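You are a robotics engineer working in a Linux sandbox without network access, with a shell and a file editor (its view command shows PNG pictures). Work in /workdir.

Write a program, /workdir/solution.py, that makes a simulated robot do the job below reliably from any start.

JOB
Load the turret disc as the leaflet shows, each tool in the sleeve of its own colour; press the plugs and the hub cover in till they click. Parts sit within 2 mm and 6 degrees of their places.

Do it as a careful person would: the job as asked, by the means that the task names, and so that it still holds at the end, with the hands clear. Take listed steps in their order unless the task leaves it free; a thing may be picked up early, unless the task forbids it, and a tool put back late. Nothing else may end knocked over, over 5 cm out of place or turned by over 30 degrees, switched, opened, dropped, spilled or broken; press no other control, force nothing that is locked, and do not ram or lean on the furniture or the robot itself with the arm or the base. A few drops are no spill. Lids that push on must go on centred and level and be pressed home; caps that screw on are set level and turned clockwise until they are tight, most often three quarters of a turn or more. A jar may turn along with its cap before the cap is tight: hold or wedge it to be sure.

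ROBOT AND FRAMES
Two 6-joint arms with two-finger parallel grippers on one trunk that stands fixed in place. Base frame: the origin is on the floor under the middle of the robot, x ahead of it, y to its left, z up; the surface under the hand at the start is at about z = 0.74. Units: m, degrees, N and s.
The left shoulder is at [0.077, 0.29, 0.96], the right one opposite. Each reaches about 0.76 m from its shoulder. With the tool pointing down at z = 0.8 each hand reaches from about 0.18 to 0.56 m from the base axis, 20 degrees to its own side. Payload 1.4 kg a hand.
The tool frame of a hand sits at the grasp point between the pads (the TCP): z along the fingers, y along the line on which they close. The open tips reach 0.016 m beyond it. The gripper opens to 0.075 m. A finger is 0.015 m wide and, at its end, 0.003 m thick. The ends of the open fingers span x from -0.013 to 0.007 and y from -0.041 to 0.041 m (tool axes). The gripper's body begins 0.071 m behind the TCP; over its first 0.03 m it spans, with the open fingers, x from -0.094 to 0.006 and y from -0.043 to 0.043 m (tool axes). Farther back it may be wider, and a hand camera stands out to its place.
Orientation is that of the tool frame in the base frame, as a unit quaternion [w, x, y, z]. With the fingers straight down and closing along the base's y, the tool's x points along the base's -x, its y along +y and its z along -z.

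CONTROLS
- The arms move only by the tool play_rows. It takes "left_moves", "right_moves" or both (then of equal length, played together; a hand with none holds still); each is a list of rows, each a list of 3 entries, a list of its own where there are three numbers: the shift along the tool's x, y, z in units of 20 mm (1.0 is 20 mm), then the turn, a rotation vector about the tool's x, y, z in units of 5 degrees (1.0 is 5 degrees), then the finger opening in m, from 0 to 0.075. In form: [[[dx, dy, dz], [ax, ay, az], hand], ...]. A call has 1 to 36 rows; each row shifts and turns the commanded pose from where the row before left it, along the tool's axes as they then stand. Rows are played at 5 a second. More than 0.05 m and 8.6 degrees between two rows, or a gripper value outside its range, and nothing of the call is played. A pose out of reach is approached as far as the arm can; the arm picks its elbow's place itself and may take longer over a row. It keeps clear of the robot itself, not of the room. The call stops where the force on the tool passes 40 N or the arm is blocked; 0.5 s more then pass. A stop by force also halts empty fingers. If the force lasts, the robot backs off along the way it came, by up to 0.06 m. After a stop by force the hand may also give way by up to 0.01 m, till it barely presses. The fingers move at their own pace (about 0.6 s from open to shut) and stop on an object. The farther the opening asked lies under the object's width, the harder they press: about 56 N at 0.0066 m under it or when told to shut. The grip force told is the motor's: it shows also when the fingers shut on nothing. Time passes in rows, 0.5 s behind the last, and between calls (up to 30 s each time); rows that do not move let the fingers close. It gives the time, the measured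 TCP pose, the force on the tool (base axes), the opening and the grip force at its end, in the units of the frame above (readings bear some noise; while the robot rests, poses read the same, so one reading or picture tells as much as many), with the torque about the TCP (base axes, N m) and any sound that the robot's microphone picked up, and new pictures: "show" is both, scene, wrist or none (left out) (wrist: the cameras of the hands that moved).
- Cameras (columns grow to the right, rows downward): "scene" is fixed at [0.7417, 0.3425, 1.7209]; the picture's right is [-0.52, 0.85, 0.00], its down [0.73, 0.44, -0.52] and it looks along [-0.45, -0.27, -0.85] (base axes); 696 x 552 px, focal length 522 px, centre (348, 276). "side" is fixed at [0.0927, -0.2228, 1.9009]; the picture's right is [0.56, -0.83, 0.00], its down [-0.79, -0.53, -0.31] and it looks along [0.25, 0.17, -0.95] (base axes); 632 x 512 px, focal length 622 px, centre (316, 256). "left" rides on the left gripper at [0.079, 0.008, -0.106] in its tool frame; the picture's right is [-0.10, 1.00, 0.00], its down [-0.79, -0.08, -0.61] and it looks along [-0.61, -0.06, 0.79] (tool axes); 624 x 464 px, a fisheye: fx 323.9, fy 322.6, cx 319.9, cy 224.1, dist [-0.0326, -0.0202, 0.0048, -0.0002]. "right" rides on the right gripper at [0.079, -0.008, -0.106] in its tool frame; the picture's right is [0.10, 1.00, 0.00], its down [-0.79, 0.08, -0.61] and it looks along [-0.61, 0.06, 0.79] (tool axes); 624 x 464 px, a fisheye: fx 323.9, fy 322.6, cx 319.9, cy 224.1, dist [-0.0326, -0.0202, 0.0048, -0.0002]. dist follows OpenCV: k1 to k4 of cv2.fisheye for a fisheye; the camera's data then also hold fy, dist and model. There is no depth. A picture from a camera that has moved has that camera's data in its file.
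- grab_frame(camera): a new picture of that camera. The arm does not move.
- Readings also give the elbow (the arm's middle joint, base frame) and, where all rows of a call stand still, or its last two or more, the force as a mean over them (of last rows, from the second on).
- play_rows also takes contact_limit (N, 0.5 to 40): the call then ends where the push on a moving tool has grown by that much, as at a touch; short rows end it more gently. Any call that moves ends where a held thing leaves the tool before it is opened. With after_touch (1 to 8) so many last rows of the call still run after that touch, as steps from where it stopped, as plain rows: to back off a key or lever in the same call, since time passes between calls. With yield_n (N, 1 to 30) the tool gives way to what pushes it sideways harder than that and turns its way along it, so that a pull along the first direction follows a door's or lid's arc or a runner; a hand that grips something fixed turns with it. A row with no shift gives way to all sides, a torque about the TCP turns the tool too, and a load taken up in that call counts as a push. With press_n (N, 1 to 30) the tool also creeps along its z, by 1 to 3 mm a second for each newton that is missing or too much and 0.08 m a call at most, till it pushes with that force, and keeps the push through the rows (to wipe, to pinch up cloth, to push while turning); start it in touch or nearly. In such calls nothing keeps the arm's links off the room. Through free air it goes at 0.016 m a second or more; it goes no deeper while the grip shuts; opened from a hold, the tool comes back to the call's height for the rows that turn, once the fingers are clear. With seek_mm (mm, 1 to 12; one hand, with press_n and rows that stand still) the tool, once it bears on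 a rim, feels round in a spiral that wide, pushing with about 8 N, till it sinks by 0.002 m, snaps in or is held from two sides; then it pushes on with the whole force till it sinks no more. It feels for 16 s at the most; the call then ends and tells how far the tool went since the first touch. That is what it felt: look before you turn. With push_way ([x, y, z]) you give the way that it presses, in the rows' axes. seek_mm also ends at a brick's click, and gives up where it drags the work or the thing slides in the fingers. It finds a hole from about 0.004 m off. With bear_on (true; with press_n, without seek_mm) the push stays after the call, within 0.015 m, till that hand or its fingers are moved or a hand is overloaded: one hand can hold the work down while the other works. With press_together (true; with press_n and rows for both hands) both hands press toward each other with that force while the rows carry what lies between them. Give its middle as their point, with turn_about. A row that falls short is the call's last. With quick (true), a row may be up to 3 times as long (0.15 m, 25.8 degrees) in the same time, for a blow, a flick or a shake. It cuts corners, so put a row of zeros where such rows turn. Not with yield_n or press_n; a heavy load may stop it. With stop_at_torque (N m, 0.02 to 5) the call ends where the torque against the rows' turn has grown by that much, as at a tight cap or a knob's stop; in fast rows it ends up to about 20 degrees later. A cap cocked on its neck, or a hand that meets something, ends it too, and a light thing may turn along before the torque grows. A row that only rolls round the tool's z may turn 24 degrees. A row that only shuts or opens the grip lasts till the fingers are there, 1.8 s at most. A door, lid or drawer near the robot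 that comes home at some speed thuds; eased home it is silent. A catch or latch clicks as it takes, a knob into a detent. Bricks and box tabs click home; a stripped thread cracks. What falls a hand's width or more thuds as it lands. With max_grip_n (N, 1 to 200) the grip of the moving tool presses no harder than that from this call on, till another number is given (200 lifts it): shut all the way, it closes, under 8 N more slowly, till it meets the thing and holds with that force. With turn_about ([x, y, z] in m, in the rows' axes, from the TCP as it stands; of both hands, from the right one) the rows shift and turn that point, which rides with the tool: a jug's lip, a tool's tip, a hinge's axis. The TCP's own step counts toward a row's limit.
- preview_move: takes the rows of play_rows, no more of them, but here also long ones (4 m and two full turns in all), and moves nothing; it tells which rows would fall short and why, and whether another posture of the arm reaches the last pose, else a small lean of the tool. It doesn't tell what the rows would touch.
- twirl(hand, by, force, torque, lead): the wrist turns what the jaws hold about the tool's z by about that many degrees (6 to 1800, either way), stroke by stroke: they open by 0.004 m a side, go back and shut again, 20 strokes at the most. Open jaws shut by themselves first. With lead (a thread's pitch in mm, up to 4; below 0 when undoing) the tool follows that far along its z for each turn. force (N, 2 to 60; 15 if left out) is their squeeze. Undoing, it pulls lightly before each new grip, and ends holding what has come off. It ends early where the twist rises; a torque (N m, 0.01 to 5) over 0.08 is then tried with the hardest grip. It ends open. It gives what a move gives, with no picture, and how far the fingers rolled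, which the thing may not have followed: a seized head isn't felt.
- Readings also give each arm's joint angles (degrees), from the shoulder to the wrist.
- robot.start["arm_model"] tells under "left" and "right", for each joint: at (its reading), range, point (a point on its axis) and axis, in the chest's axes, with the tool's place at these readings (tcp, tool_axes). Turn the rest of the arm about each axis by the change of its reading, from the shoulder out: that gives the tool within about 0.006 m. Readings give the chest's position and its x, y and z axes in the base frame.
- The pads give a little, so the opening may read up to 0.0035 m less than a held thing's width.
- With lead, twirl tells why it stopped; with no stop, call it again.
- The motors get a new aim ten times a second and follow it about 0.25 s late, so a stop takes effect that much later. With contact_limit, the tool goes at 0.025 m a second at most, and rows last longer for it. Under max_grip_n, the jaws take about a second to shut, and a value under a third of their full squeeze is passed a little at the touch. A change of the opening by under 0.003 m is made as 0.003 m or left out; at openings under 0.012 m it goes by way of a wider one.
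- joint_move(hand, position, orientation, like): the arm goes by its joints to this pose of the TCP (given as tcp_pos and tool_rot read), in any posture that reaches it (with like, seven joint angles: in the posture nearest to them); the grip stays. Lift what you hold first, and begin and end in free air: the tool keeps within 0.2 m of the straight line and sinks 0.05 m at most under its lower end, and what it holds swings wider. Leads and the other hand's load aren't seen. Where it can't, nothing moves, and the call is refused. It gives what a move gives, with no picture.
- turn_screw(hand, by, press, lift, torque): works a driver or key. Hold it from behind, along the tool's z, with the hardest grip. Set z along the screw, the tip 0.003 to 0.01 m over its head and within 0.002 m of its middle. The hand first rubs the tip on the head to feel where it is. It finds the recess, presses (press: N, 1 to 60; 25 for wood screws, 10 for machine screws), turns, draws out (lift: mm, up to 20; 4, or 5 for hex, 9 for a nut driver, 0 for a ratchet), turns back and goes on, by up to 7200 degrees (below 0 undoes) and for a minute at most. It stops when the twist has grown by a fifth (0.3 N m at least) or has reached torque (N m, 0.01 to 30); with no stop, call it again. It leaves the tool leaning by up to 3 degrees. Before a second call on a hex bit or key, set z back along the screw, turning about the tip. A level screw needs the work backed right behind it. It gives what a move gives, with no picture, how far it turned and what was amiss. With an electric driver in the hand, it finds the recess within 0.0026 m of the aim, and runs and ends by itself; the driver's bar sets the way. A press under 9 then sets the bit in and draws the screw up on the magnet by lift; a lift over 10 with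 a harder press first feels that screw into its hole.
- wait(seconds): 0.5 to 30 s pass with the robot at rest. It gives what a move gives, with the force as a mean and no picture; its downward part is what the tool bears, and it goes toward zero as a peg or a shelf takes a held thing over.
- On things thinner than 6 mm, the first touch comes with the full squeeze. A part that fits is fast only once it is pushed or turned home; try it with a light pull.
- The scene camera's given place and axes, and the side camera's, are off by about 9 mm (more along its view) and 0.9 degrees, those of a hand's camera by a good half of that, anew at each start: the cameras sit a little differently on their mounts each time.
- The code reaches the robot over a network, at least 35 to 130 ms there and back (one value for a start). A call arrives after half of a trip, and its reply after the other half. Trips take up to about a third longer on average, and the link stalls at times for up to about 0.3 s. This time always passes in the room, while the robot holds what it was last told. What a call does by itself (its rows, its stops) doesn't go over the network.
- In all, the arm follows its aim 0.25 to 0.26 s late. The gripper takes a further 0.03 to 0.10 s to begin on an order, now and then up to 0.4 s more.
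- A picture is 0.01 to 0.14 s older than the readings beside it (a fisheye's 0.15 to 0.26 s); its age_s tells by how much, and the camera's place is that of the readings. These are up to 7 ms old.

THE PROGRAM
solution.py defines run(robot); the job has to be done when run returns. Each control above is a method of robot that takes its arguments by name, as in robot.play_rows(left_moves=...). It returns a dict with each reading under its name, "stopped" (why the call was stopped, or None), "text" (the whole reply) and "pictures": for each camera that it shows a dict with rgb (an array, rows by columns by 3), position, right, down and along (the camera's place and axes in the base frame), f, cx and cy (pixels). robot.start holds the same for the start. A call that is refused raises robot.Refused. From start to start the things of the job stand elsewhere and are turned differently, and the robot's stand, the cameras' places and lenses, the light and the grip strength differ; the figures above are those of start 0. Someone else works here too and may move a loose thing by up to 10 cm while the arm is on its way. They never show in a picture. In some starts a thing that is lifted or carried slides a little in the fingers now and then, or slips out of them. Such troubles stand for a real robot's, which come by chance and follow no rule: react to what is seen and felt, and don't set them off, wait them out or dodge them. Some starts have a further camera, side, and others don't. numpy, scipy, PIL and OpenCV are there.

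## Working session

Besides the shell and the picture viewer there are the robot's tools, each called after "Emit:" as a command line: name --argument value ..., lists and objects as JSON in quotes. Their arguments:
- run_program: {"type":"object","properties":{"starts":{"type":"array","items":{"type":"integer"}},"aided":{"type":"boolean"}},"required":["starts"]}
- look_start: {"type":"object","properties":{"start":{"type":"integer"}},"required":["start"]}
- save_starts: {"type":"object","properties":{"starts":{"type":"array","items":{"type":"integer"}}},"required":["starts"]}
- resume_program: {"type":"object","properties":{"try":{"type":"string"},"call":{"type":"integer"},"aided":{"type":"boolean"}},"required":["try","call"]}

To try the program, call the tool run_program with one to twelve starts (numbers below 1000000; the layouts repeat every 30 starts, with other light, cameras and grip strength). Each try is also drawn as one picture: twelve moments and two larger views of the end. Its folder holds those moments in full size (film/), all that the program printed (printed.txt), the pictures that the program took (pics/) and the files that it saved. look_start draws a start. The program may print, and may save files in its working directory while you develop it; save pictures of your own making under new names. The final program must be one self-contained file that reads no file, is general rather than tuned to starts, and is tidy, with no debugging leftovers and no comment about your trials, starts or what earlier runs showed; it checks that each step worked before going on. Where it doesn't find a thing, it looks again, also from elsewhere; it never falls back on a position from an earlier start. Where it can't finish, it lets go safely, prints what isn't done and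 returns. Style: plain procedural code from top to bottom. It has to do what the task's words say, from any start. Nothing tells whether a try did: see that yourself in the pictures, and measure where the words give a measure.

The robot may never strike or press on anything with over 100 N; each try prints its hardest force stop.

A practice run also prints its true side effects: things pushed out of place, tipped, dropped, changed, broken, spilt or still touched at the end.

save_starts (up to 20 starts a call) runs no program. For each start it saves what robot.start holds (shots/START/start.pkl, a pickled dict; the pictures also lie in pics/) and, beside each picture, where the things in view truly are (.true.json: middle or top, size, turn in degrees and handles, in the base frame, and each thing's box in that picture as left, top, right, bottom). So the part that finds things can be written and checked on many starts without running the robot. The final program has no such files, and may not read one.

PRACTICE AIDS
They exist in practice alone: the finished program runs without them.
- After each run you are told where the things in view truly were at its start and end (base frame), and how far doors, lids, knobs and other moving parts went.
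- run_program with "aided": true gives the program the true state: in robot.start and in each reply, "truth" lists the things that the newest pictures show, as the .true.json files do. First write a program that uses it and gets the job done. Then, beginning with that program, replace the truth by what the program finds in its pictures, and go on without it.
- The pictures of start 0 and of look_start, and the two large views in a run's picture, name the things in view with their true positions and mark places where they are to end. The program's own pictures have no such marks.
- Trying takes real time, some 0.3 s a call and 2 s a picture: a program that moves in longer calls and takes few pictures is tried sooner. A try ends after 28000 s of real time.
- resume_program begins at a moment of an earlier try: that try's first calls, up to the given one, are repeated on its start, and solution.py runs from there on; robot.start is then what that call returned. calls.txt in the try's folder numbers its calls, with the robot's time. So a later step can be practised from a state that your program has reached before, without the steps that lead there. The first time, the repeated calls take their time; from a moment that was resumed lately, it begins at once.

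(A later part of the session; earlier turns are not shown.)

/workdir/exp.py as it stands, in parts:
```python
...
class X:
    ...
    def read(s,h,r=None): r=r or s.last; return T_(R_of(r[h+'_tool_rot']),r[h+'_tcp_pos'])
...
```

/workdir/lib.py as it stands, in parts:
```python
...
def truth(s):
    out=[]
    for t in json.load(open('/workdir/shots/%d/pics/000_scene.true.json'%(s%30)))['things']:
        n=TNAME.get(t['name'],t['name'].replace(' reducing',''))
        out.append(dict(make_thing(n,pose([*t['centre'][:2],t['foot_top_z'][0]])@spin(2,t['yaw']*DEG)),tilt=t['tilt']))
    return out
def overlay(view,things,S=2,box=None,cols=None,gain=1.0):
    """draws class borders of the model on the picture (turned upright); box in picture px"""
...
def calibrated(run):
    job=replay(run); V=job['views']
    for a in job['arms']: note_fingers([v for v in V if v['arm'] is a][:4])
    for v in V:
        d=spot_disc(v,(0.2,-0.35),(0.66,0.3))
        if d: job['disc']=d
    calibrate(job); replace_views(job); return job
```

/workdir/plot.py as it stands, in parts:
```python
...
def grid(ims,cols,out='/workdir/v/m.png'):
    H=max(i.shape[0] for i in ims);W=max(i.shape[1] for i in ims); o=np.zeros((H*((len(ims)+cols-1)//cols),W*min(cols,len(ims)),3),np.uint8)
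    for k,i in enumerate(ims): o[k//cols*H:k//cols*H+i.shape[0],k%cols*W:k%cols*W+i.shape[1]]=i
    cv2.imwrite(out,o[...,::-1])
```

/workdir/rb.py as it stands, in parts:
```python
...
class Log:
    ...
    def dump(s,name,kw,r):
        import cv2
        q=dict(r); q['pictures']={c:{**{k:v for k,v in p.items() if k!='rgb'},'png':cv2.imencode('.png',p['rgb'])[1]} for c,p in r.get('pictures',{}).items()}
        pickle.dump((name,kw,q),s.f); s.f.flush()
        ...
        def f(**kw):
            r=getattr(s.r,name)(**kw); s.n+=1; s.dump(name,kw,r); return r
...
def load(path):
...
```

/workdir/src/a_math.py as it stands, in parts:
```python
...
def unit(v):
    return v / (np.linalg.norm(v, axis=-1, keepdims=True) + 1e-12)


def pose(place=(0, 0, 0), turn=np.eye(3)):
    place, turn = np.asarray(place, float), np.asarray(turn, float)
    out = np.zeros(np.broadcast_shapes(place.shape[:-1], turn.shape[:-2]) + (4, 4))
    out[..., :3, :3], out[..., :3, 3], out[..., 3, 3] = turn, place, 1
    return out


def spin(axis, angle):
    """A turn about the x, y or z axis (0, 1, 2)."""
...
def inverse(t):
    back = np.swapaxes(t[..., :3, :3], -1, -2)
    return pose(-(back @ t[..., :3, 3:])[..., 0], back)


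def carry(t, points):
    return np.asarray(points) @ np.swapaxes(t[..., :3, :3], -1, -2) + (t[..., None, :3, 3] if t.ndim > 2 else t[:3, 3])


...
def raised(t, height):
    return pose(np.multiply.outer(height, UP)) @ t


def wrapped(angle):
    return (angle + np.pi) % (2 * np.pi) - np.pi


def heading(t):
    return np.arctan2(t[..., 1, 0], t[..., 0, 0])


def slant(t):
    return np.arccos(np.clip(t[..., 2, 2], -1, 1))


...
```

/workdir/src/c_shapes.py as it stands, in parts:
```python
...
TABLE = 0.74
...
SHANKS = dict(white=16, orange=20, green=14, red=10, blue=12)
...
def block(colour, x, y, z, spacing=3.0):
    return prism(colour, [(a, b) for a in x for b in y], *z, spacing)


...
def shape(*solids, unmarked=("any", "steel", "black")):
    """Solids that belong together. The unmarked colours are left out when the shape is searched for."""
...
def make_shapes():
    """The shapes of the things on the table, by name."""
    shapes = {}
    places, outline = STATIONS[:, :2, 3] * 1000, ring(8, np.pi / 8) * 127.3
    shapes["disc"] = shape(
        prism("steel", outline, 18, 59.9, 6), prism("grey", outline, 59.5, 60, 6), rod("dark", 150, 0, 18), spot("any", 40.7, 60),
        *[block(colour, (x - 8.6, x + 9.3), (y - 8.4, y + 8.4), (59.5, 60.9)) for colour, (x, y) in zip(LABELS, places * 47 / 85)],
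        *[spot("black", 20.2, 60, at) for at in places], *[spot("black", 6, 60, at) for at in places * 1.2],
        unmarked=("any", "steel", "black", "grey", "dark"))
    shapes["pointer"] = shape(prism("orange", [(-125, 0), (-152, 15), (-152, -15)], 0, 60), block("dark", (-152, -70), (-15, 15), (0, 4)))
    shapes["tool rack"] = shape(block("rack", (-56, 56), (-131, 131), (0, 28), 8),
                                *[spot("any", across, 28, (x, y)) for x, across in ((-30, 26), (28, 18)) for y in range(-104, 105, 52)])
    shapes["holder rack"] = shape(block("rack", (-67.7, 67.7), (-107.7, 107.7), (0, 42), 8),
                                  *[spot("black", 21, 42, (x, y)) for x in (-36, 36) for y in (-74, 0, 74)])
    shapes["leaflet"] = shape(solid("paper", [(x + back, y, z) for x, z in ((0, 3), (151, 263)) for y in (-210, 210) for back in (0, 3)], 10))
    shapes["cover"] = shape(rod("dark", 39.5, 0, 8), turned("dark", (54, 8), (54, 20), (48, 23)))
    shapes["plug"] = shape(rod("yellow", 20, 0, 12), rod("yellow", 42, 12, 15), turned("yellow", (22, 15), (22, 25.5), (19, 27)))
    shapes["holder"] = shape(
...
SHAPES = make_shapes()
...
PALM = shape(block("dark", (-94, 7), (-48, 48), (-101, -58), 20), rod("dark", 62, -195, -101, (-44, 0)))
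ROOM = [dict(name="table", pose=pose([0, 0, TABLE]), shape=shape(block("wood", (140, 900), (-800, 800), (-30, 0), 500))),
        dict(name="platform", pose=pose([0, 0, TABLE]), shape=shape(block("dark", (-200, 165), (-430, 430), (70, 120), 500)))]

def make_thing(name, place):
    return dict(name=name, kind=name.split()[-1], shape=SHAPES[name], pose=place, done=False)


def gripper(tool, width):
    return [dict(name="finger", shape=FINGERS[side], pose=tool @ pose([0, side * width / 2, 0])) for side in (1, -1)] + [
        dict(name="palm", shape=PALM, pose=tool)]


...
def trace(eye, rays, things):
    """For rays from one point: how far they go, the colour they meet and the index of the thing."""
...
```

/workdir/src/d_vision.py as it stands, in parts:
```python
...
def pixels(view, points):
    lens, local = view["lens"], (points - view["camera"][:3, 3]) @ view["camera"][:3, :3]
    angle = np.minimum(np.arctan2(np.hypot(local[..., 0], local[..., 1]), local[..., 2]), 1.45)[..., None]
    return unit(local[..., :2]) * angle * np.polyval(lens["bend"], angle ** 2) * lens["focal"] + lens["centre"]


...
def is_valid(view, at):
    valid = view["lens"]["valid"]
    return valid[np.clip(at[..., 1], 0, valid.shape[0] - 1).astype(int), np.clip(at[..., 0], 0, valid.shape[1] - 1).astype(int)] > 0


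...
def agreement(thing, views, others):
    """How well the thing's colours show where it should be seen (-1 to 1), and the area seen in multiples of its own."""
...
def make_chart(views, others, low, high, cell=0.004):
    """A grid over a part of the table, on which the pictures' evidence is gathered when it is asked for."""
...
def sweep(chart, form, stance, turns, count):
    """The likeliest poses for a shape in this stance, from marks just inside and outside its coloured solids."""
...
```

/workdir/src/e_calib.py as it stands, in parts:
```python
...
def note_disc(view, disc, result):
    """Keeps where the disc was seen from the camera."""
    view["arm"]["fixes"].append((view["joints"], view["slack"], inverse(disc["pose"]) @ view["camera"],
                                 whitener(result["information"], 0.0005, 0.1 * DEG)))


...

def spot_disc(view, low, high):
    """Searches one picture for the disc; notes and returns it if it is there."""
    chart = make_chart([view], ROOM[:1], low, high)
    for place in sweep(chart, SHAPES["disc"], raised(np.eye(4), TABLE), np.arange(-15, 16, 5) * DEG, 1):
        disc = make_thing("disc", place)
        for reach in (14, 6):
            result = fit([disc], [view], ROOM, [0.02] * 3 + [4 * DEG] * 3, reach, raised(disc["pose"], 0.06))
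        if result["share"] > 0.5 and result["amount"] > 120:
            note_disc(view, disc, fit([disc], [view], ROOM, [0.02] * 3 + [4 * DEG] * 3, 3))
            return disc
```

View /workdir/v/m.png

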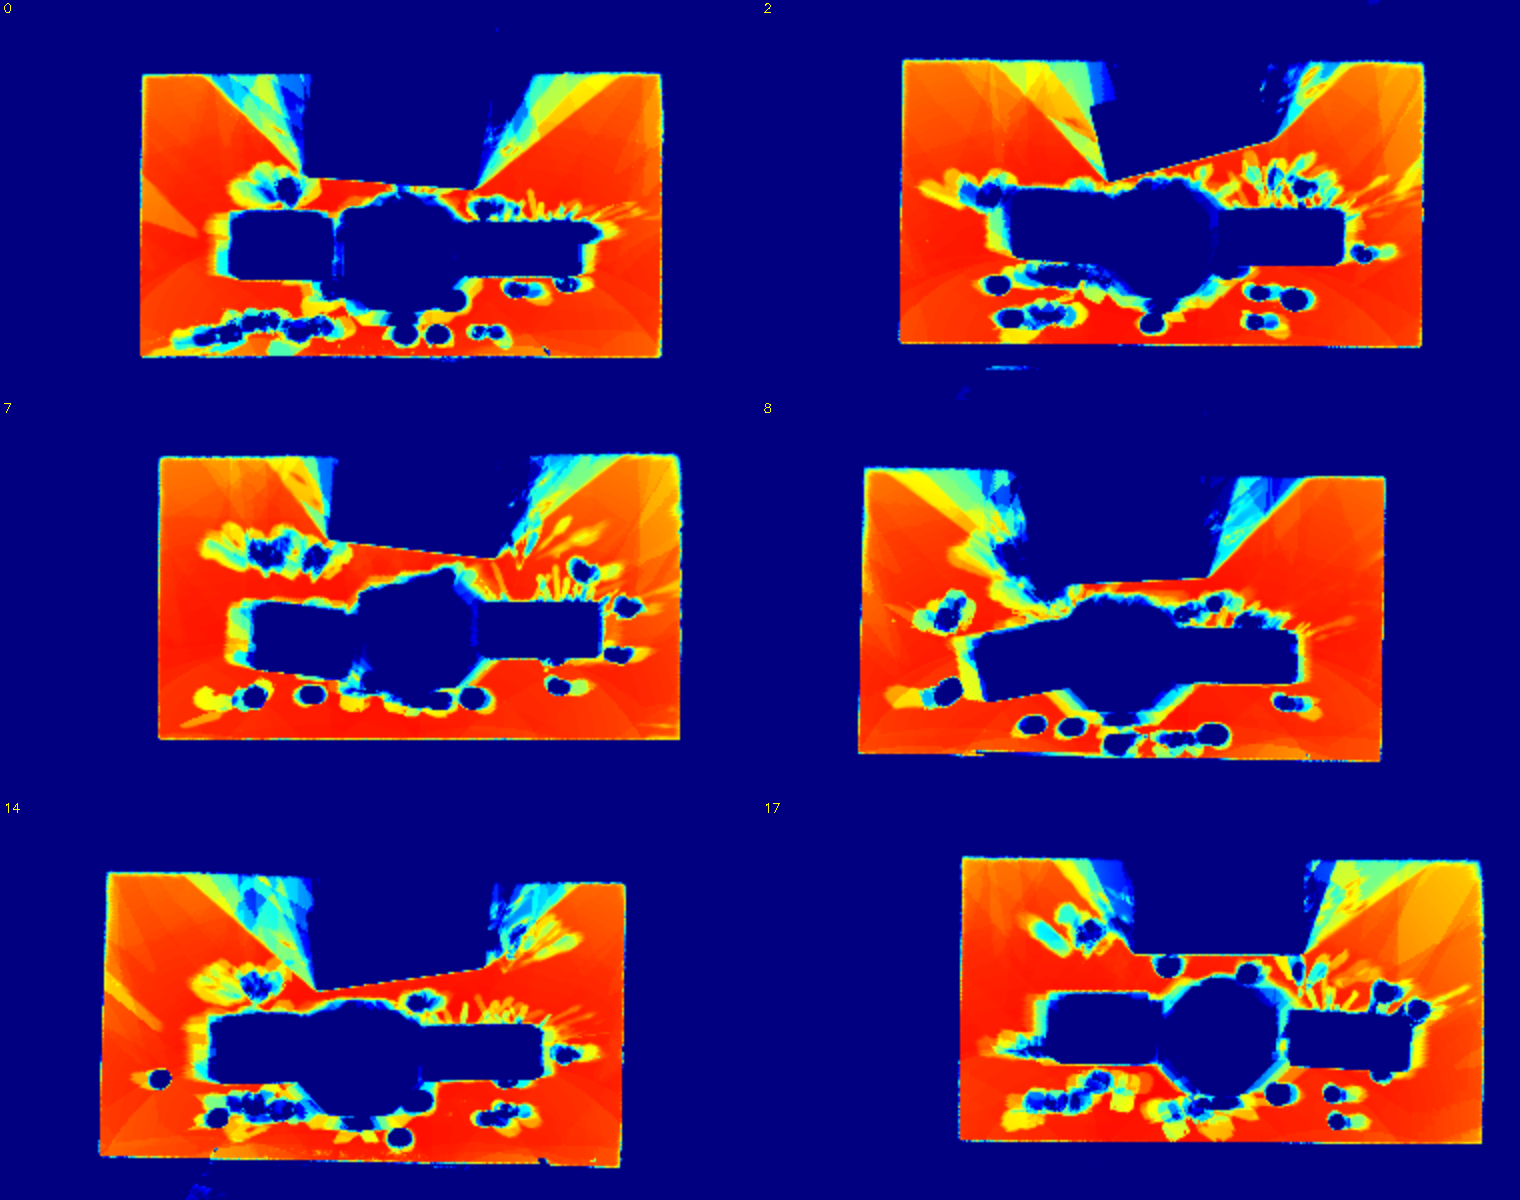

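```bash
cd /workdir && python - <<'E'
p='src/c_shapes.py'; s=open(p).read()
s=s.replace('''    shapes["pointer"] =''','''    shapes["table"] = shape(block("wood", (-232, 472), (-650, 650), (-30, 0), 500))
    shapes["platform"] = shape(block("dark", (-200, 165), (-430, 430), (70, 120), 500))
    shapes["pointer"] =''')
a=s.index('ROOM = [dict('); b=s.index('\n\ndef make_thing')
s=s[:a]+s[b:]
s=s.replace('''def gripper(tool, width):''','''def room_round(disc):
    """What stands fixed: the table that bears the disc, the robot's platform and the disc's pointer."""
    return [make_thing("table", disc), make_thing("platform", pose([0, 0, TABLE])), make_thing("pointer", disc)]


def gripper(tool, width):''')
open(p,'w').write(s)
p='src/e_calib.py'; s=open(p).read()
a=s.index('def spot_disc(')
s=s[:a]+'''def spot_disc(view):
    """Searches one picture for the disc; notes and returns it if it is there."""
    room = room_round(pose([0.4, 0, TABLE]))[:2]
    chart = make_chart([view], room[:1], (0.2, -0.4), (0.66, 0.4))
    for place in sweep(chart, SHAPES["disc"], raised(np.eye(4), TABLE), np.arange(-15, 16, 5) * DEG, 1):
        disc = make_thing("disc", place)
        for reach in (14, 6, 3):
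            result = fit([disc], [view], room, [0.02] * 3 + [4 * DEG] * 3, reach, raised(disc["pose"], 0.06))
        if result["share"] > 0.5 and result["amount"] > 120:
            note_disc(view, disc, result)
            return disc
'''
open(p,'w').write(s)
s=open('lib.py').read().replace("spot_disc(v,(0.2,-0.35),(0.66,0.3))","spot_disc(v)"); open('lib.py','w').write(s)
E
cat > src/f_find.py <<'E'


# ---------------------------------------------------------------- finding things

RACK_FLOORS = {("holder rack", "holder"): 0.006, ("tool rack", "tool"): 0.004, ("tool rack", "sleeve"): 0.012}
PARTS = ["cover"] + ["plug"] * 3 + ["holder"] * 5 + [colour + kind for kind in (" sleeve", " tool") for colour in SHANKS]


def everything(job):
    return job["fixtures"] + [job["disc"]] + job["parts"]


def is_over(thing, place, margin=0.0):
    return (np.abs(carry(inverse(thing["pose"]), place) - thing["shape"]["middle"]) < thing["shape"]["corners"].max(0) - thing["shape"]["middle"] + margin)[..., :2].all(-1)


def floor_under(job, kind, place):
    """The height of a part's foot when it stands here."""
    return TABLE + sum(RACK_FLOORS.get((rack["name"], kind), 0.05) for rack in job["fixtures"] if rack["kind"] == "rack" and is_over(rack, place))


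def settle(job, thing, views, others, reach=10, blur=1.2):
    """Slides and turns a thing on its support till it suits the pictures, and rates it."""
    upright = slant(thing["pose"]) < 0.2
    turn = 0.15 if thing["kind"] in ("holder", "rack", "leaflet") or not upright else 1e-4
    for each in (reach, 4):
        if upright and thing["name"] in PARTS:
            thing["pose"] = raised(thing["pose"], floor_under(job, thing["kind"], thing["pose"][:3, 3]) - thing["pose"][2, 3])
        result = fit([thing], views, others, [0.01, 0.01, 1e-4, 1e-4, 1e-4, turn], each, pose(carry(thing["pose"], thing["shape"]["middle"])), blur)
    colours, area = agreement(thing, views, others)
    thing.update(rating=colours + result["share"] * min(1, result["amount"] / 25), seen=area, colours=colours, share=result["share"])
    return thing


def find_fixtures(job, views):
    """Finds the two racks and the leaflet."""
    job["fixtures"] = room_round(job["disc"]["pose"])
    corners = carry(job["disc"]["pose"], SHAPES["table"]["corners"])
    chart = make_chart(views, everything(job), corners.min(0)[:2], corners.max(0)[:2], 0.006)
    for name, widest in (("tool rack", 90), ("holder rack", 90), ("leaflet", 40)):
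        places = sweep(chart, SHAPES[name], pose([0, 0, TABLE]), np.arange(-widest, widest, 5) * DEG, 3)
        found = [settle(job, make_thing(name, place), views, everything(job), 12, 1.5) for place in places]
        job["fixtures"] += [thing for thing in sorted(found, key=lambda thing: thing["rating"])[-1:] if thing["rating"] > 0.6]


def nearest_views(views, place, count):
    """The pictures that show a place best."""
    def worth(view):
        offset = place - view["camera"][:3, 3]
        far = trace(view["camera"][:3, 3], unit(offset)[None], view["hand"])[0][0]
        return is_valid(view, pixels(view, place)) * (0.3 + (far > 1)) / np.linalg.norm(offset)
    return [view for view in sorted(views, key=worth)[-count:] if worth(view) > 0]


def overlaps(a, b):
    return np.linalg.norm((carry(a["pose"], a["shape"]["middle"]) - carry(b["pose"], b["shape"]["middle"]))[:2]) < 0.022


def find_parts(job, views, names, low, high, stances):
    """Searches a region for the named parts and adds those it finds; the names still missing are returned."""
    chart, candidates, names = make_chart(views, everything(job), low, high), [], list(names)
    for name in dict.fromkeys(names):
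        for stance, turns in stances(name):
            for place in sweep(chart, SHAPES[name], raised(stance, TABLE), turns, names.count(name) + 2):
                near = nearest_views(views, carry(place, SHAPES[name]["middle"]), 6)
                quarters = [place @ spin(2, k * np.pi / 2) for k in range(4 if name == "holder" else 1)]
                candidates += [settle(job, make_thing(name, each), near, everything(job)) for each in quarters]
    for thing in sorted(candidates, key=lambda thing: -thing["rating"]):
        if thing["name"] in names and thing["rating"] > 0.6 and not any(overlaps(thing, part) for part in job["parts"]):
            job["parts"].append(thing)
            names.remove(thing["name"])
    job["candidates"] = candidates
    return names


def standing(name):
    return [(np.eye(4), np.arange(0, 90, 15) * DEG if name == "holder" else [0.0])]
E
cat > t12.py <<'E'
from lib import *
def check(job,s):
    T=truth(s); out=[]
    for p in job['parts']:
        c=[t for t in T if t['name']==p['name']]; e=''
        if c:
            t=min(c,key=lambda t:np.linalg.norm(t['pose'][:2,3]-p['pose'][:2,3])); d=(p['pose'][:3,3]-t['pose'][:3,3])*1000
            e='err %s'%np.round(d,1)+(' yaw %.1f'%(wrapped(heading(p['pose'])-heading(t['pose']))/DEG) if p['name']=='holder' else '')
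        alt=[x['rating'] for x in job['candidates'] if x['name']==p['name'] and not any(overlaps(x,q) and q['name']==p['name'] for q in job['parts'])]
        alt2=[x['rating'] for x in job['candidates'] if overlaps(x,p) and x is not p]
        print('  %-14s %s r %.2f (c %.2f s %.2f a %.1f) alt %.2f/%.2f %s'%(p['name'],p['pose'][:2,3],p['rating'],p['colours'],p['share'],p['seen'],max(alt+[0]),max(alt2+[0]),e))
if __name__=='__main__':
  for s in map(int,sys.argv[1:]):
    job=calibrated('015_start%d'%s); V=job['views']; job['parts']=[]; t=time.time()
    find_fixtures(job,V); t1=time.time(); c=carry(job['disc']['pose'],SHAPES['table']['corners'])
    miss=find_parts(job,V,PARTS,c.min(0)[:2],c.max(0)[:2],standing)
    print(s,'missing',miss,[(f['name'],round(f['rating'],2)) for f in job['fixtures'][3:]],'%.1f %.1f s'%(t1-t,time.time()-t1)); check(job,s)
    pickle.dump(job,open('v/job%d.pkl'%s,'wb'))
E
export OMP_NUM_THREADS=1 OPENBLAS_NUM_THREADS=1; python t12.py 0 > v/a.txt & python t12.py 7; wait; cat v/a.txt
```

```text
7 missing ['blue sleeve', 'red tool'] [('tool rack', np.float64(1.43)), ('holder rack', np.float64(1.39)), ('leaflet', np.float64(1.16))] 3.4 13.1 s
  plug           [0.308 0.164] r 1.74 (c 0.91 s 0.82 a 2.6) alt 0.24/0.00 err [-231.9  147.7    0.1]
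  plug           [ 0.293 -0.15 ] r 1.73 (c 0.90 s 0.83 a 2.6) alt 0.24/0.00 err [-246.9 -166.1    0.1]
  plug           [0.54  0.017] r 1.62 (c 0.82 s 0.80 a 1.7) alt 0.24/0.00 err [ 0.4  1.  -0. ]
  cover          [ 0.299 -0.233] r 1.60 (c 0.76 s 0.84 a 3.0) alt 0.97/0.00 
  white sleeve   [ 0.582 -0.174] r 1.54 (c 0.79 s 0.76 a 3.0) alt 0.84/0.00 err [-0.3  1.5  0. ]
  orange tool    [ 0.374 -0.417] r 1.42 (c 0.70 s 0.72 a 2.8) alt 0.22/0.00 err [-0.1  1.5  0. ]
  orange sleeve  [ 0.506 -0.6  ] r 1.41 (c 0.70 s 0.71 a 2.2) alt 0.00/0.00 err [ 1.2 -0.8  0.1]
  red sleeve     [ 0.589 -0.497] r 1.35 (c 0.59 s 0.76 a 2.9) alt 0.00/0.67 err [1.2 0.5 0. ]
  holder         [0.609 0.282] r 1.28 (c 0.53 s 0.75 a 2.0) alt 0.54/1.23 err [1.1 1.7 0.1] yaw -0.6
  green sleeve   [ 0.321 -0.438] r 1.24 (c 0.45 s 0.79 a 3.2) alt 0.00/0.18 err [-0.3  1.2  0. ]
  holder         [0.459 0.117] r 1.23 (c 0.45 s 0.77 a 3.5) alt 0.54/1.09 err [ 0.7  2.1 -0. ] yaw -0.5
  holder         [0.318 0.01 ] r 1.22 (c 0.49 s 0.73 a 3.2) alt 0.54/1.08 err [-0.7  2.1  0.2] yaw -0.2
  holder         [0.289 0.33 ] r 1.22 (c 0.49 s 0.72 a 2.6) alt 0.54/1.11 err [0.8 2.1 0.1] yaw -0.6
  holder         [0.596 0.167] r 1.21 (c 0.47 s 0.74 a 2.6) alt 0.54/1.12 err [0.8 1.4 0. ] yaw -0.1
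  white tool     [ 0.627 -0.349] r 1.13 (c 0.43 s 0.71 a 1.8) alt 1.01/0.00 err [2.5 1.  0.1]
  blue tool      [ 0.49  -0.344] r 1.11 (c 0.45 s 0.67 a 1.0) alt 0.00/0.00 err [-0.1  1.6  0.1]
  green tool     [ 0.49  -0.453] r 0.88 (c 0.22 s 0.66 a 3.5) alt 0.18/0.00 err [0.5 1.2 0.1]
0 missing ['green tool', 'red tool'] [('tool rack', np.float64(1.45)), ('holder rack', np.float64(1.58)), ('leaflet', np.float64(1.25))] 3.5 13.2 s
  plug           [ 0.213 -0.142] r 1.74 (c 0.91 s 0.83 a 2.8) alt 0.00/0.00 err [ 4.8 -3.5  0.1]
  plug           [ 0.214 -0.064] r 1.71 (c 0.90 s 0.82 a 2.6) alt 0.00/0.00 err [ 5.6 74.6  0.1]
  plug           [0.494 0.06 ] r 1.67 (c 0.87 s 0.80 a 1.9) alt 0.00/0.00 err [286.3 199.3   0.1]
  cover          [ 0.293 -0.178] r 1.64 (c 0.79 s 0.84 a 3.0) alt 0.99/0.00 
  orange tool    [ 0.421 -0.186] r 1.54 (c 0.80 s 0.74 a 3.6) alt 0.31/0.20 err [ 5.1 -3.3  0. ]
  orange sleeve  [ 0.327 -0.457] r 1.53 (c 0.81 s 0.71 a 2.2) alt 0.20/0.00 err [ 5.1 -4.6  0. ]
  red sleeve     [ 0.314 -0.339] r 1.47 (c 0.70 s 0.77 a 3.8) alt 0.00/0.31 err [ 4.5 -4.   0. ]
  white sleeve   [ 0.218 -0.254] r 1.43 (c 0.65 s 0.78 a 3.0) alt 0.97/0.00 err [ 4.1 -3.1  0. ]
  blue sleeve    [ 0.506 -0.26 ] r 1.38 (c 0.63 s 0.75 a 3.9) alt 0.00/0.00 err [ 5.3 -3.7  0. ]
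  holder         [0.244 0.277] r 1.35 (c 0.59 s 0.76 a 2.4) alt 1.07/1.25 err [ 4.7 -3.1  0.2] yaw -0.1
  holder         [0.227 0.145] r 1.35 (c 0.59 s 0.75 a 2.7) alt 1.07/1.22 err [ 5.2 -2.6  0.3] yaw -0.4
  holder         [0.211 0.376] r 1.34 (c 0.59 s 0.75 a 1.4) alt 1.07/1.28 err [ 5.3 -2.2  0.1] yaw -0.7
  green sleeve   [ 0.449 -0.504] r 1.34 (c 0.62 s 0.72 a 4.0) alt 0.00/0.39 err [ 6.2 -3.9  0.1]
  holder         [0.531 0.223] r 1.25 (c 0.58 s 0.68 a 2.7) alt 1.07/1.14 err [ 5.7 -4.   0. ] yaw 91.1
  holder         [0.308 0.084] r 1.21 (c 0.48 s 0.73 a 3.4) alt 1.07/1.07 err [ 5.3 -2.8  0.3] yaw -0.1
  blue tool      [ 0.446 -0.3  ] r 1.20 (c 0.50 s 0.71 a 1.2) alt 0.00/0.00 err [ 5.7 -3.9  0.1]
  white tool     [ 0.535 -0.089] r 1.04 (c 0.37 s 0.68 a 2.7) alt 0.96/0.00 err [ 5.9 -3.8  0.2]
```

```bash
cd /workdir && export OMP_NUM_THREADS=1 OPENBLAS_NUM_THREADS=1; (python t12.py 2 8 | grep -E "missing|tool|holder" > v/a.txt) & python t12.py 14 17 | grep -E "missing|tool|holder"; wait; cat v/a.txt
cat > t13.py <<'E'
from lib import *
ims=[]
names=sys.argv[1].split(',')
for s in (0,7,8,17):
    job=pickle.load(open('v/job%d.pkl'%s,'rb')); T=truth(s)
    off=np.median([p['pose'][:3,3]-min([t for t in T if t['name']==p['name']],key=lambda t:np.linalg.norm(t['pose'][:2,3]-p['pose'][:2,3]))['pose'][:3,3] for p in job['parts'] if p['kind'] in('sleeve','holder')],0)
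    for n in names:
        t=[t for t in T if t['name']==n][0]; t['pose']=pose(off)@t['pose']
        for v in nearest_views(job['views'],t['pose'][:3,3]+[0,0,0.05],2):
            u=pixels(v,t['pose'][:3,3]+[0,0,0.055]).astype(int); b=(u[0]-25,u[1]-45,u[0]+25,u[1]+45)
            w=dict(v,rgb=np.clip(v['rgb']*v['lens']['gain']*1.3,0,255).astype(np.uint8))
            ims.append(np.concatenate([overlay(w,[],3,b)]+([overlay(w,[t],3,b)] if 0 else []),1))
grid(ims,2*len(names))
E
python t13.py "red tool,green tool,white tool,blue tool,orange tool"
```

```text
14 missing ['green tool', 'red tool'] [('tool rack', np.float64(1.46)), ('holder rack', np.float64(1.27)), ('leaflet', np.float64(1.25))] 3.9 14.8 s
  orange tool    [ 0.621 -0.314] r 1.42 (c 0.67 s 0.75 a 1.5) alt 0.36/0.00 err [-12.1 -13.   -0. ]
  blue tool      [ 0.437 -0.201] r 1.27 (c 0.54 s 0.73 a 1.3) alt 0.00/0.00 err [-9.9 -8.3  0. ]
  holder         [0.539 0.297] r 1.26 (c 0.51 s 0.75 a 2.4) alt 0.86/1.17 err [  0.6 -10.9   0. ] yaw -1.4
  holder         [0.279 0.309] r 1.23 (c 0.51 s 0.72 a 2.3) alt 0.86/1.10 err [ 0.3 -5.9  0.1] yaw -2.1
  holder         [0.262 0.225] r 1.22 (c 0.50 s 0.72 a 2.9) alt 0.86/1.12 err [-2.4 -4.6  0.2] yaw -1.1
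  holder         [0.373 0.283] r 1.22 (c 0.45 s 0.77 a 2.8) alt 0.86/1.06 err [-0.5 -7.1  0.1] yaw -1.5
  white tool     [ 0.441 -0.076] r 1.22 (c 0.55 s 0.67 a 3.0) alt 1.10/0.00 err [-8.1 -7.8  0.1]
  holder         [0.66  0.155] r 1.03 (c 0.61 s 0.41 a 0.9) alt 0.86/1.10 err [ 121.9 -153.4   -0. ] yaw 155.5
17 missing [] [('tool rack', np.float64(1.48)), ('holder rack', np.float64(1.59)), ('leaflet', np.float64(1.23))] 3.8 15.5 s
  orange tool    [ 0.56  -0.402] r 1.52 (c 0.74 s 0.78 a 3.1) alt 0.48/0.00 err [-6.9 -5.4 -0.1]
  blue tool      [ 0.468 -0.466] r 1.29 (c 0.54 s 0.75 a 1.3) alt 0.00/0.00 err [-8.  -5.3  0.1]
  white tool     [ 0.447 -0.347] r 1.23 (c 0.55 s 0.68 a 2.6) alt 0.75/0.00 err [-7.3 -4.1  0.1]
  holder         [0.28  0.196] r 1.17 (c 0.46 s 0.72 a 2.8) alt 0.86/1.08 err [-4.3 -2.   0.5] yaw -0.2
  holder         [0.397 0.255] r 1.11 (c 0.38 s 0.73 a 2.3) alt 0.86/0.98 err [-3.1 -2.9  0.3] yaw -1.3
  holder         [0.319 0.073] r 1.09 (c 0.37 s 0.73 a 3.5) alt 0.86/0.95 err [-5.5 -2.6  0.5] yaw -0.8
  holder         [0.645 0.137] r 1.03 (c 0.27 s 0.75 a 2.3) alt 0.86/0.99 err [-3.3 -6.   0.1] yaw -0.5
  green tool     [ 0.462 -0.575] r 1.02 (c 0.30 s 0.72 a 3.2) alt 0.35/0.00 err [-8.5 -5.9  0. ]
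  holder         [0.73  0.006] r 0.90 (c 0.50 s 0.40 a 0.6) alt 0.86/0.89 err [  82.4 -136.7   -0. ] yaw -138.4
  red tool       [ 0.459 -0.63 ] r 0.73 (c -0.00 s 0.73 a 2.1) alt 0.33/0.00 err [-8.2 -6.6  0. ]
2 missing ['red tool'] [('tool rack', np.float64(1.51)), ('holder rack', np.float64(1.4)), ('leaflet', np.float64(1.19))] 4.1 15.3 s
  orange tool    [ 0.552 -0.317] r 1.44 (c 0.70 s 0.74 a 2.9) alt 0.51/0.00 err [-15.   -5.3   0.2]
  holder         [0.254 0.204] r 1.34 (c 0.58 s 0.77 a 2.9) alt 0.79/1.21 err [-11.7  -1.6   0.2] yaw 0.0
  holder         [0.337 0.128] r 1.30 (c 0.54 s 0.76 a 3.2) alt 0.79/1.17 err [-12.1  -3.2   0.2] yaw -0.7
  white tool     [ 0.53  -0.123] r 1.29 (c 0.55 s 0.73 a 2.4) alt 1.12/0.00 err [-14.1  -4.4   0.1]
  holder         [0.517 0.38 ] r 1.26 (c 0.49 s 0.77 a 2.7) alt 0.79/1.15 err [-9.5 -5.5  0.1] yaw -1.4
  holder         [0.335 0.214] r 1.25 (c 0.51 s 0.74 a 2.8) alt 0.79/1.13 err [-11.8  -3.4   0.1] yaw -0.0
  blue tool      [ 0.474 -0.301] r 1.20 (c 0.48 s 0.73 a 1.1) alt 0.00/0.00 err [-15.5  -5.    0.1]
  holder         [0.493 0.116] r 1.19 (c 0.39 s 0.79 a 3.3) alt 0.79/1.02 err [-12.2  -4.5  -0.1] yaw -0.2
  green tool     [ 0.474 -0.408] r 0.94 (c 0.23 s 0.71 a 3.4) alt 0.28/0.00 err [-15.8  -4.4   0.1]
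8 missing ['green tool', 'red tool'] [('tool rack', np.float64(1.48)), ('holder rack', np.float64(1.41)), ('leaflet', np.float64(1.08))] 3.8 15.3 s
  orange tool    [ 0.205 -0.014] r 1.36 (c 0.65 s 0.71 a 3.4) alt 0.35/0.00 err [ 1.9 -3.4  0.1]
  holder         [0.529 0.228] r 1.30 (c 0.52 s 0.78 a 2.8) alt 0.58/1.20 err [ 8.1 -8.8  0.1] yaw -1.2
  holder         [0.599 0.308] r 1.28 (c 0.52 s 0.76 a 2.2) alt 0.58/1.17 err [10.6 -9.3  0.1] yaw -2.1
  holder         [0.47  0.462] r 1.26 (c 0.48 s 0.78 a 3.1) alt 0.58/1.16 err [12.8 -6.1  0.3] yaw -1.3
  holder         [0.295 0.47 ] r 1.22 (c 0.48 s 0.75 a 2.4) alt 0.58/1.13 err [12.5 -2.8  0.1] yaw -2.4
  blue tool      [ 0.43  -0.186] r 1.22 (c 0.49 s 0.73 a 1.3) alt 0.00/0.00 err [ 1.4 -7.2  0.1]
  white tool     [0.499 0.15 ] r 1.14 (c 0.46 s 0.68 a 2.9) alt 1.13/0.00 err [ 7.5 -8.4  0.1]
  holder         [0.428 0.214] r 0.98 (c 0.40 s 0.57 a 2.4) alt 0.58/0.97 err [ 7. -7. -0.] yaw -65.7
```

View /workdir/v/m.png

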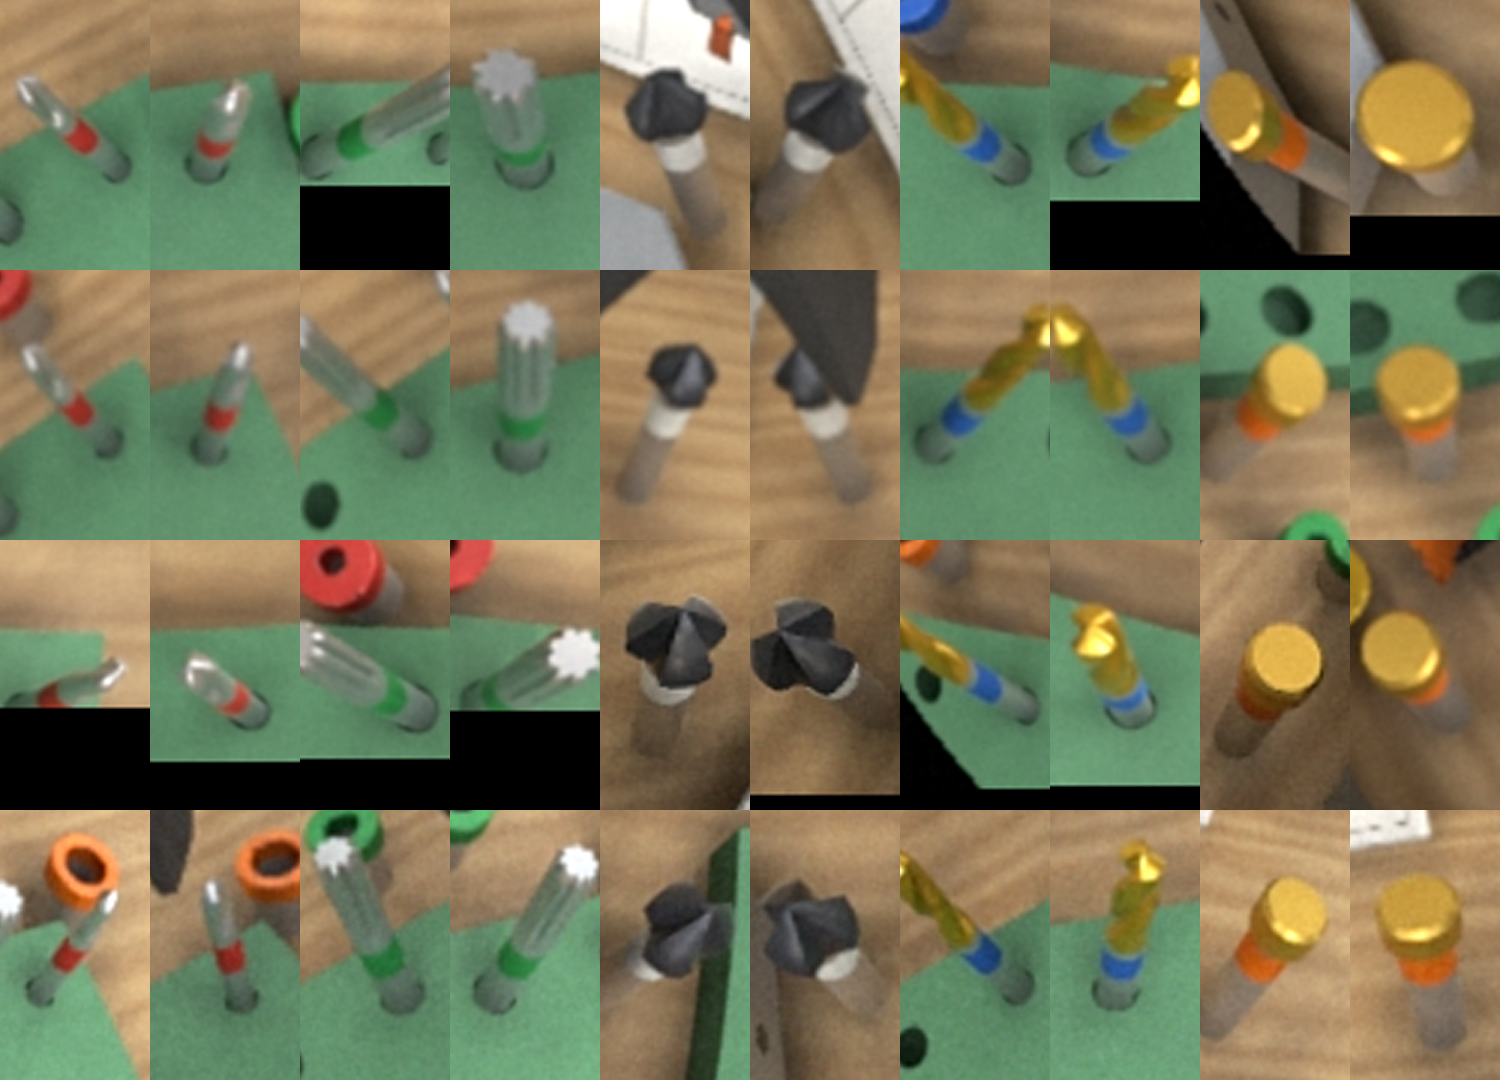

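```bash
cd /workdir && cat > t14.py <<'E'
from lib import *
# parts in racks, in the rack frame (truth shifted by a rigid fit)
for s in (0,2,7,8,14,17):
    job=pickle.load(open('v/job%d.pkl'%s,'rb')); T=truth(s)
    A=[];B=[]
    for p in job['parts']:
        c=[t for t in T if t['name']==p['name']]
        if c:
            t=min(c,key=lambda t:np.linalg.norm(t['pose'][:2,3]-p['pose'][:2,3]))
            if np.linalg.norm(t['pose'][:2,3]-p['pose'][:2,3])<0.025: A.append(t['pose'][:2,3]);B.append(p['pose'][:2,3])
    A=np.array(A);B=np.array(B); a=(A-A.mean(0))@[1,1j]; b=(B-B.mean(0))@[1,1j]; z=(b*a.conj()).sum()/(abs(a)**2).sum(); th=np.angle(z)
    M=pose([*B.mean(0),0])@spin(2,th)@pose([*-A.mean(0),0]); print(s,'world shift',M[:2,3]*1000,'turn %.2f scale %.4f'%(th/DEG,abs(z)),'rms %.2f'%(np.sqrt((abs(b-a*np.exp(1j*th))**2).mean())*1000))
    for t in T:
        if t['pose'][2,3]>0.742:
            for r in job['fixtures']:
                L=inverse(r['pose'])@M@t['pose']
                if r['kind']=='rack' and is_over(r,(M@t['pose'])[:3,3]): print('   ',t['name'],r['name'],'%.1f'%(heading(r['pose'])/DEG),L[:3,3]*1000,'%.1f'%(heading(L)/DEG))
E
python t14.py
```

```text
0 world shift [ 5.257 -3.295] turn -0.03 scale 1.0019 rms 0.81
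    red tool tool rack 0.1 [  30.251 -110.346    3.602] -90.2
    blue tool tool rack 0.1 [30.695 51.653  3.605] -90.2
    green tool tool rack 0.1 [ 30.399 -56.347   3.603] -90.2
2 world shift [-13.362  -0.771] turn -0.45 scale 1.0017 rms 0.97
    red tool tool rack -0.4 [  31.19  -109.848    3.363] -90.0
    blue tool tool rack -0.4 [31.298 52.152  3.371] -90.0
    holder holder rack -4.4 [ 36.34  -74.322   6.112] 179.9
    green tool tool rack -0.4 [ 31.226 -55.848   3.365] -90.0
7 world shift [0.597 1.394] turn -0.01 scale 1.0020 rms 1.09
    red tool tool rack 0.2 [  30.94  -110.238    3.498] -90.2
    blue tool tool rack 0.2 [31.419 51.761  3.505] -90.2
    holder holder rack -6.2 [ 36.958 -74.798   5.997] -179.8
    green tool tool rack 0.2 [ 31.099 -56.238   3.501] -90.2
8 world shift [4.037 0.487] turn -1.00 scale 1.0027 rms 1.12
    red tool tool rack -1.5 [  30.835 -110.247    3.713] -90.5
    blue tool tool rack -1.5 [30.504 51.756  3.722] -90.5
    holder holder rack 10.5 [ 36.668 -74.659   5.857] -179.5
    green tool tool rack -1.5 [ 30.391 -56.249   3.716] -90.5
14 world shift [-6.552  0.893] turn -1.25 scale 1.0007 rms 0.77
    red tool tool rack 0.7 [  31.032 -111.055    3.873] -90.0
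    holder holder rack 1.4 [36.395  0.414  5.838] -179.6
    blue tool tool rack 0.7 [30.567 51.056  3.882] -90.0
    green tool tool rack 0.7 [ 30.877 -57.018   3.876] -90.0
    holder holder rack 1.4 [-35.712  -0.271   5.838] -179.6
17 world shift [-5.164 -1.884] turn -0.39 scale 1.0033 rms 1.43
    red tool tool rack -3.3 [  30.945 -110.993    3.653] -90.1
    blue tool tool rack -3.3 [31.696 51.255  3.659] -90.1
    green tool tool rack -3.3 [ 31.195 -56.911   3.655] -90.1
```

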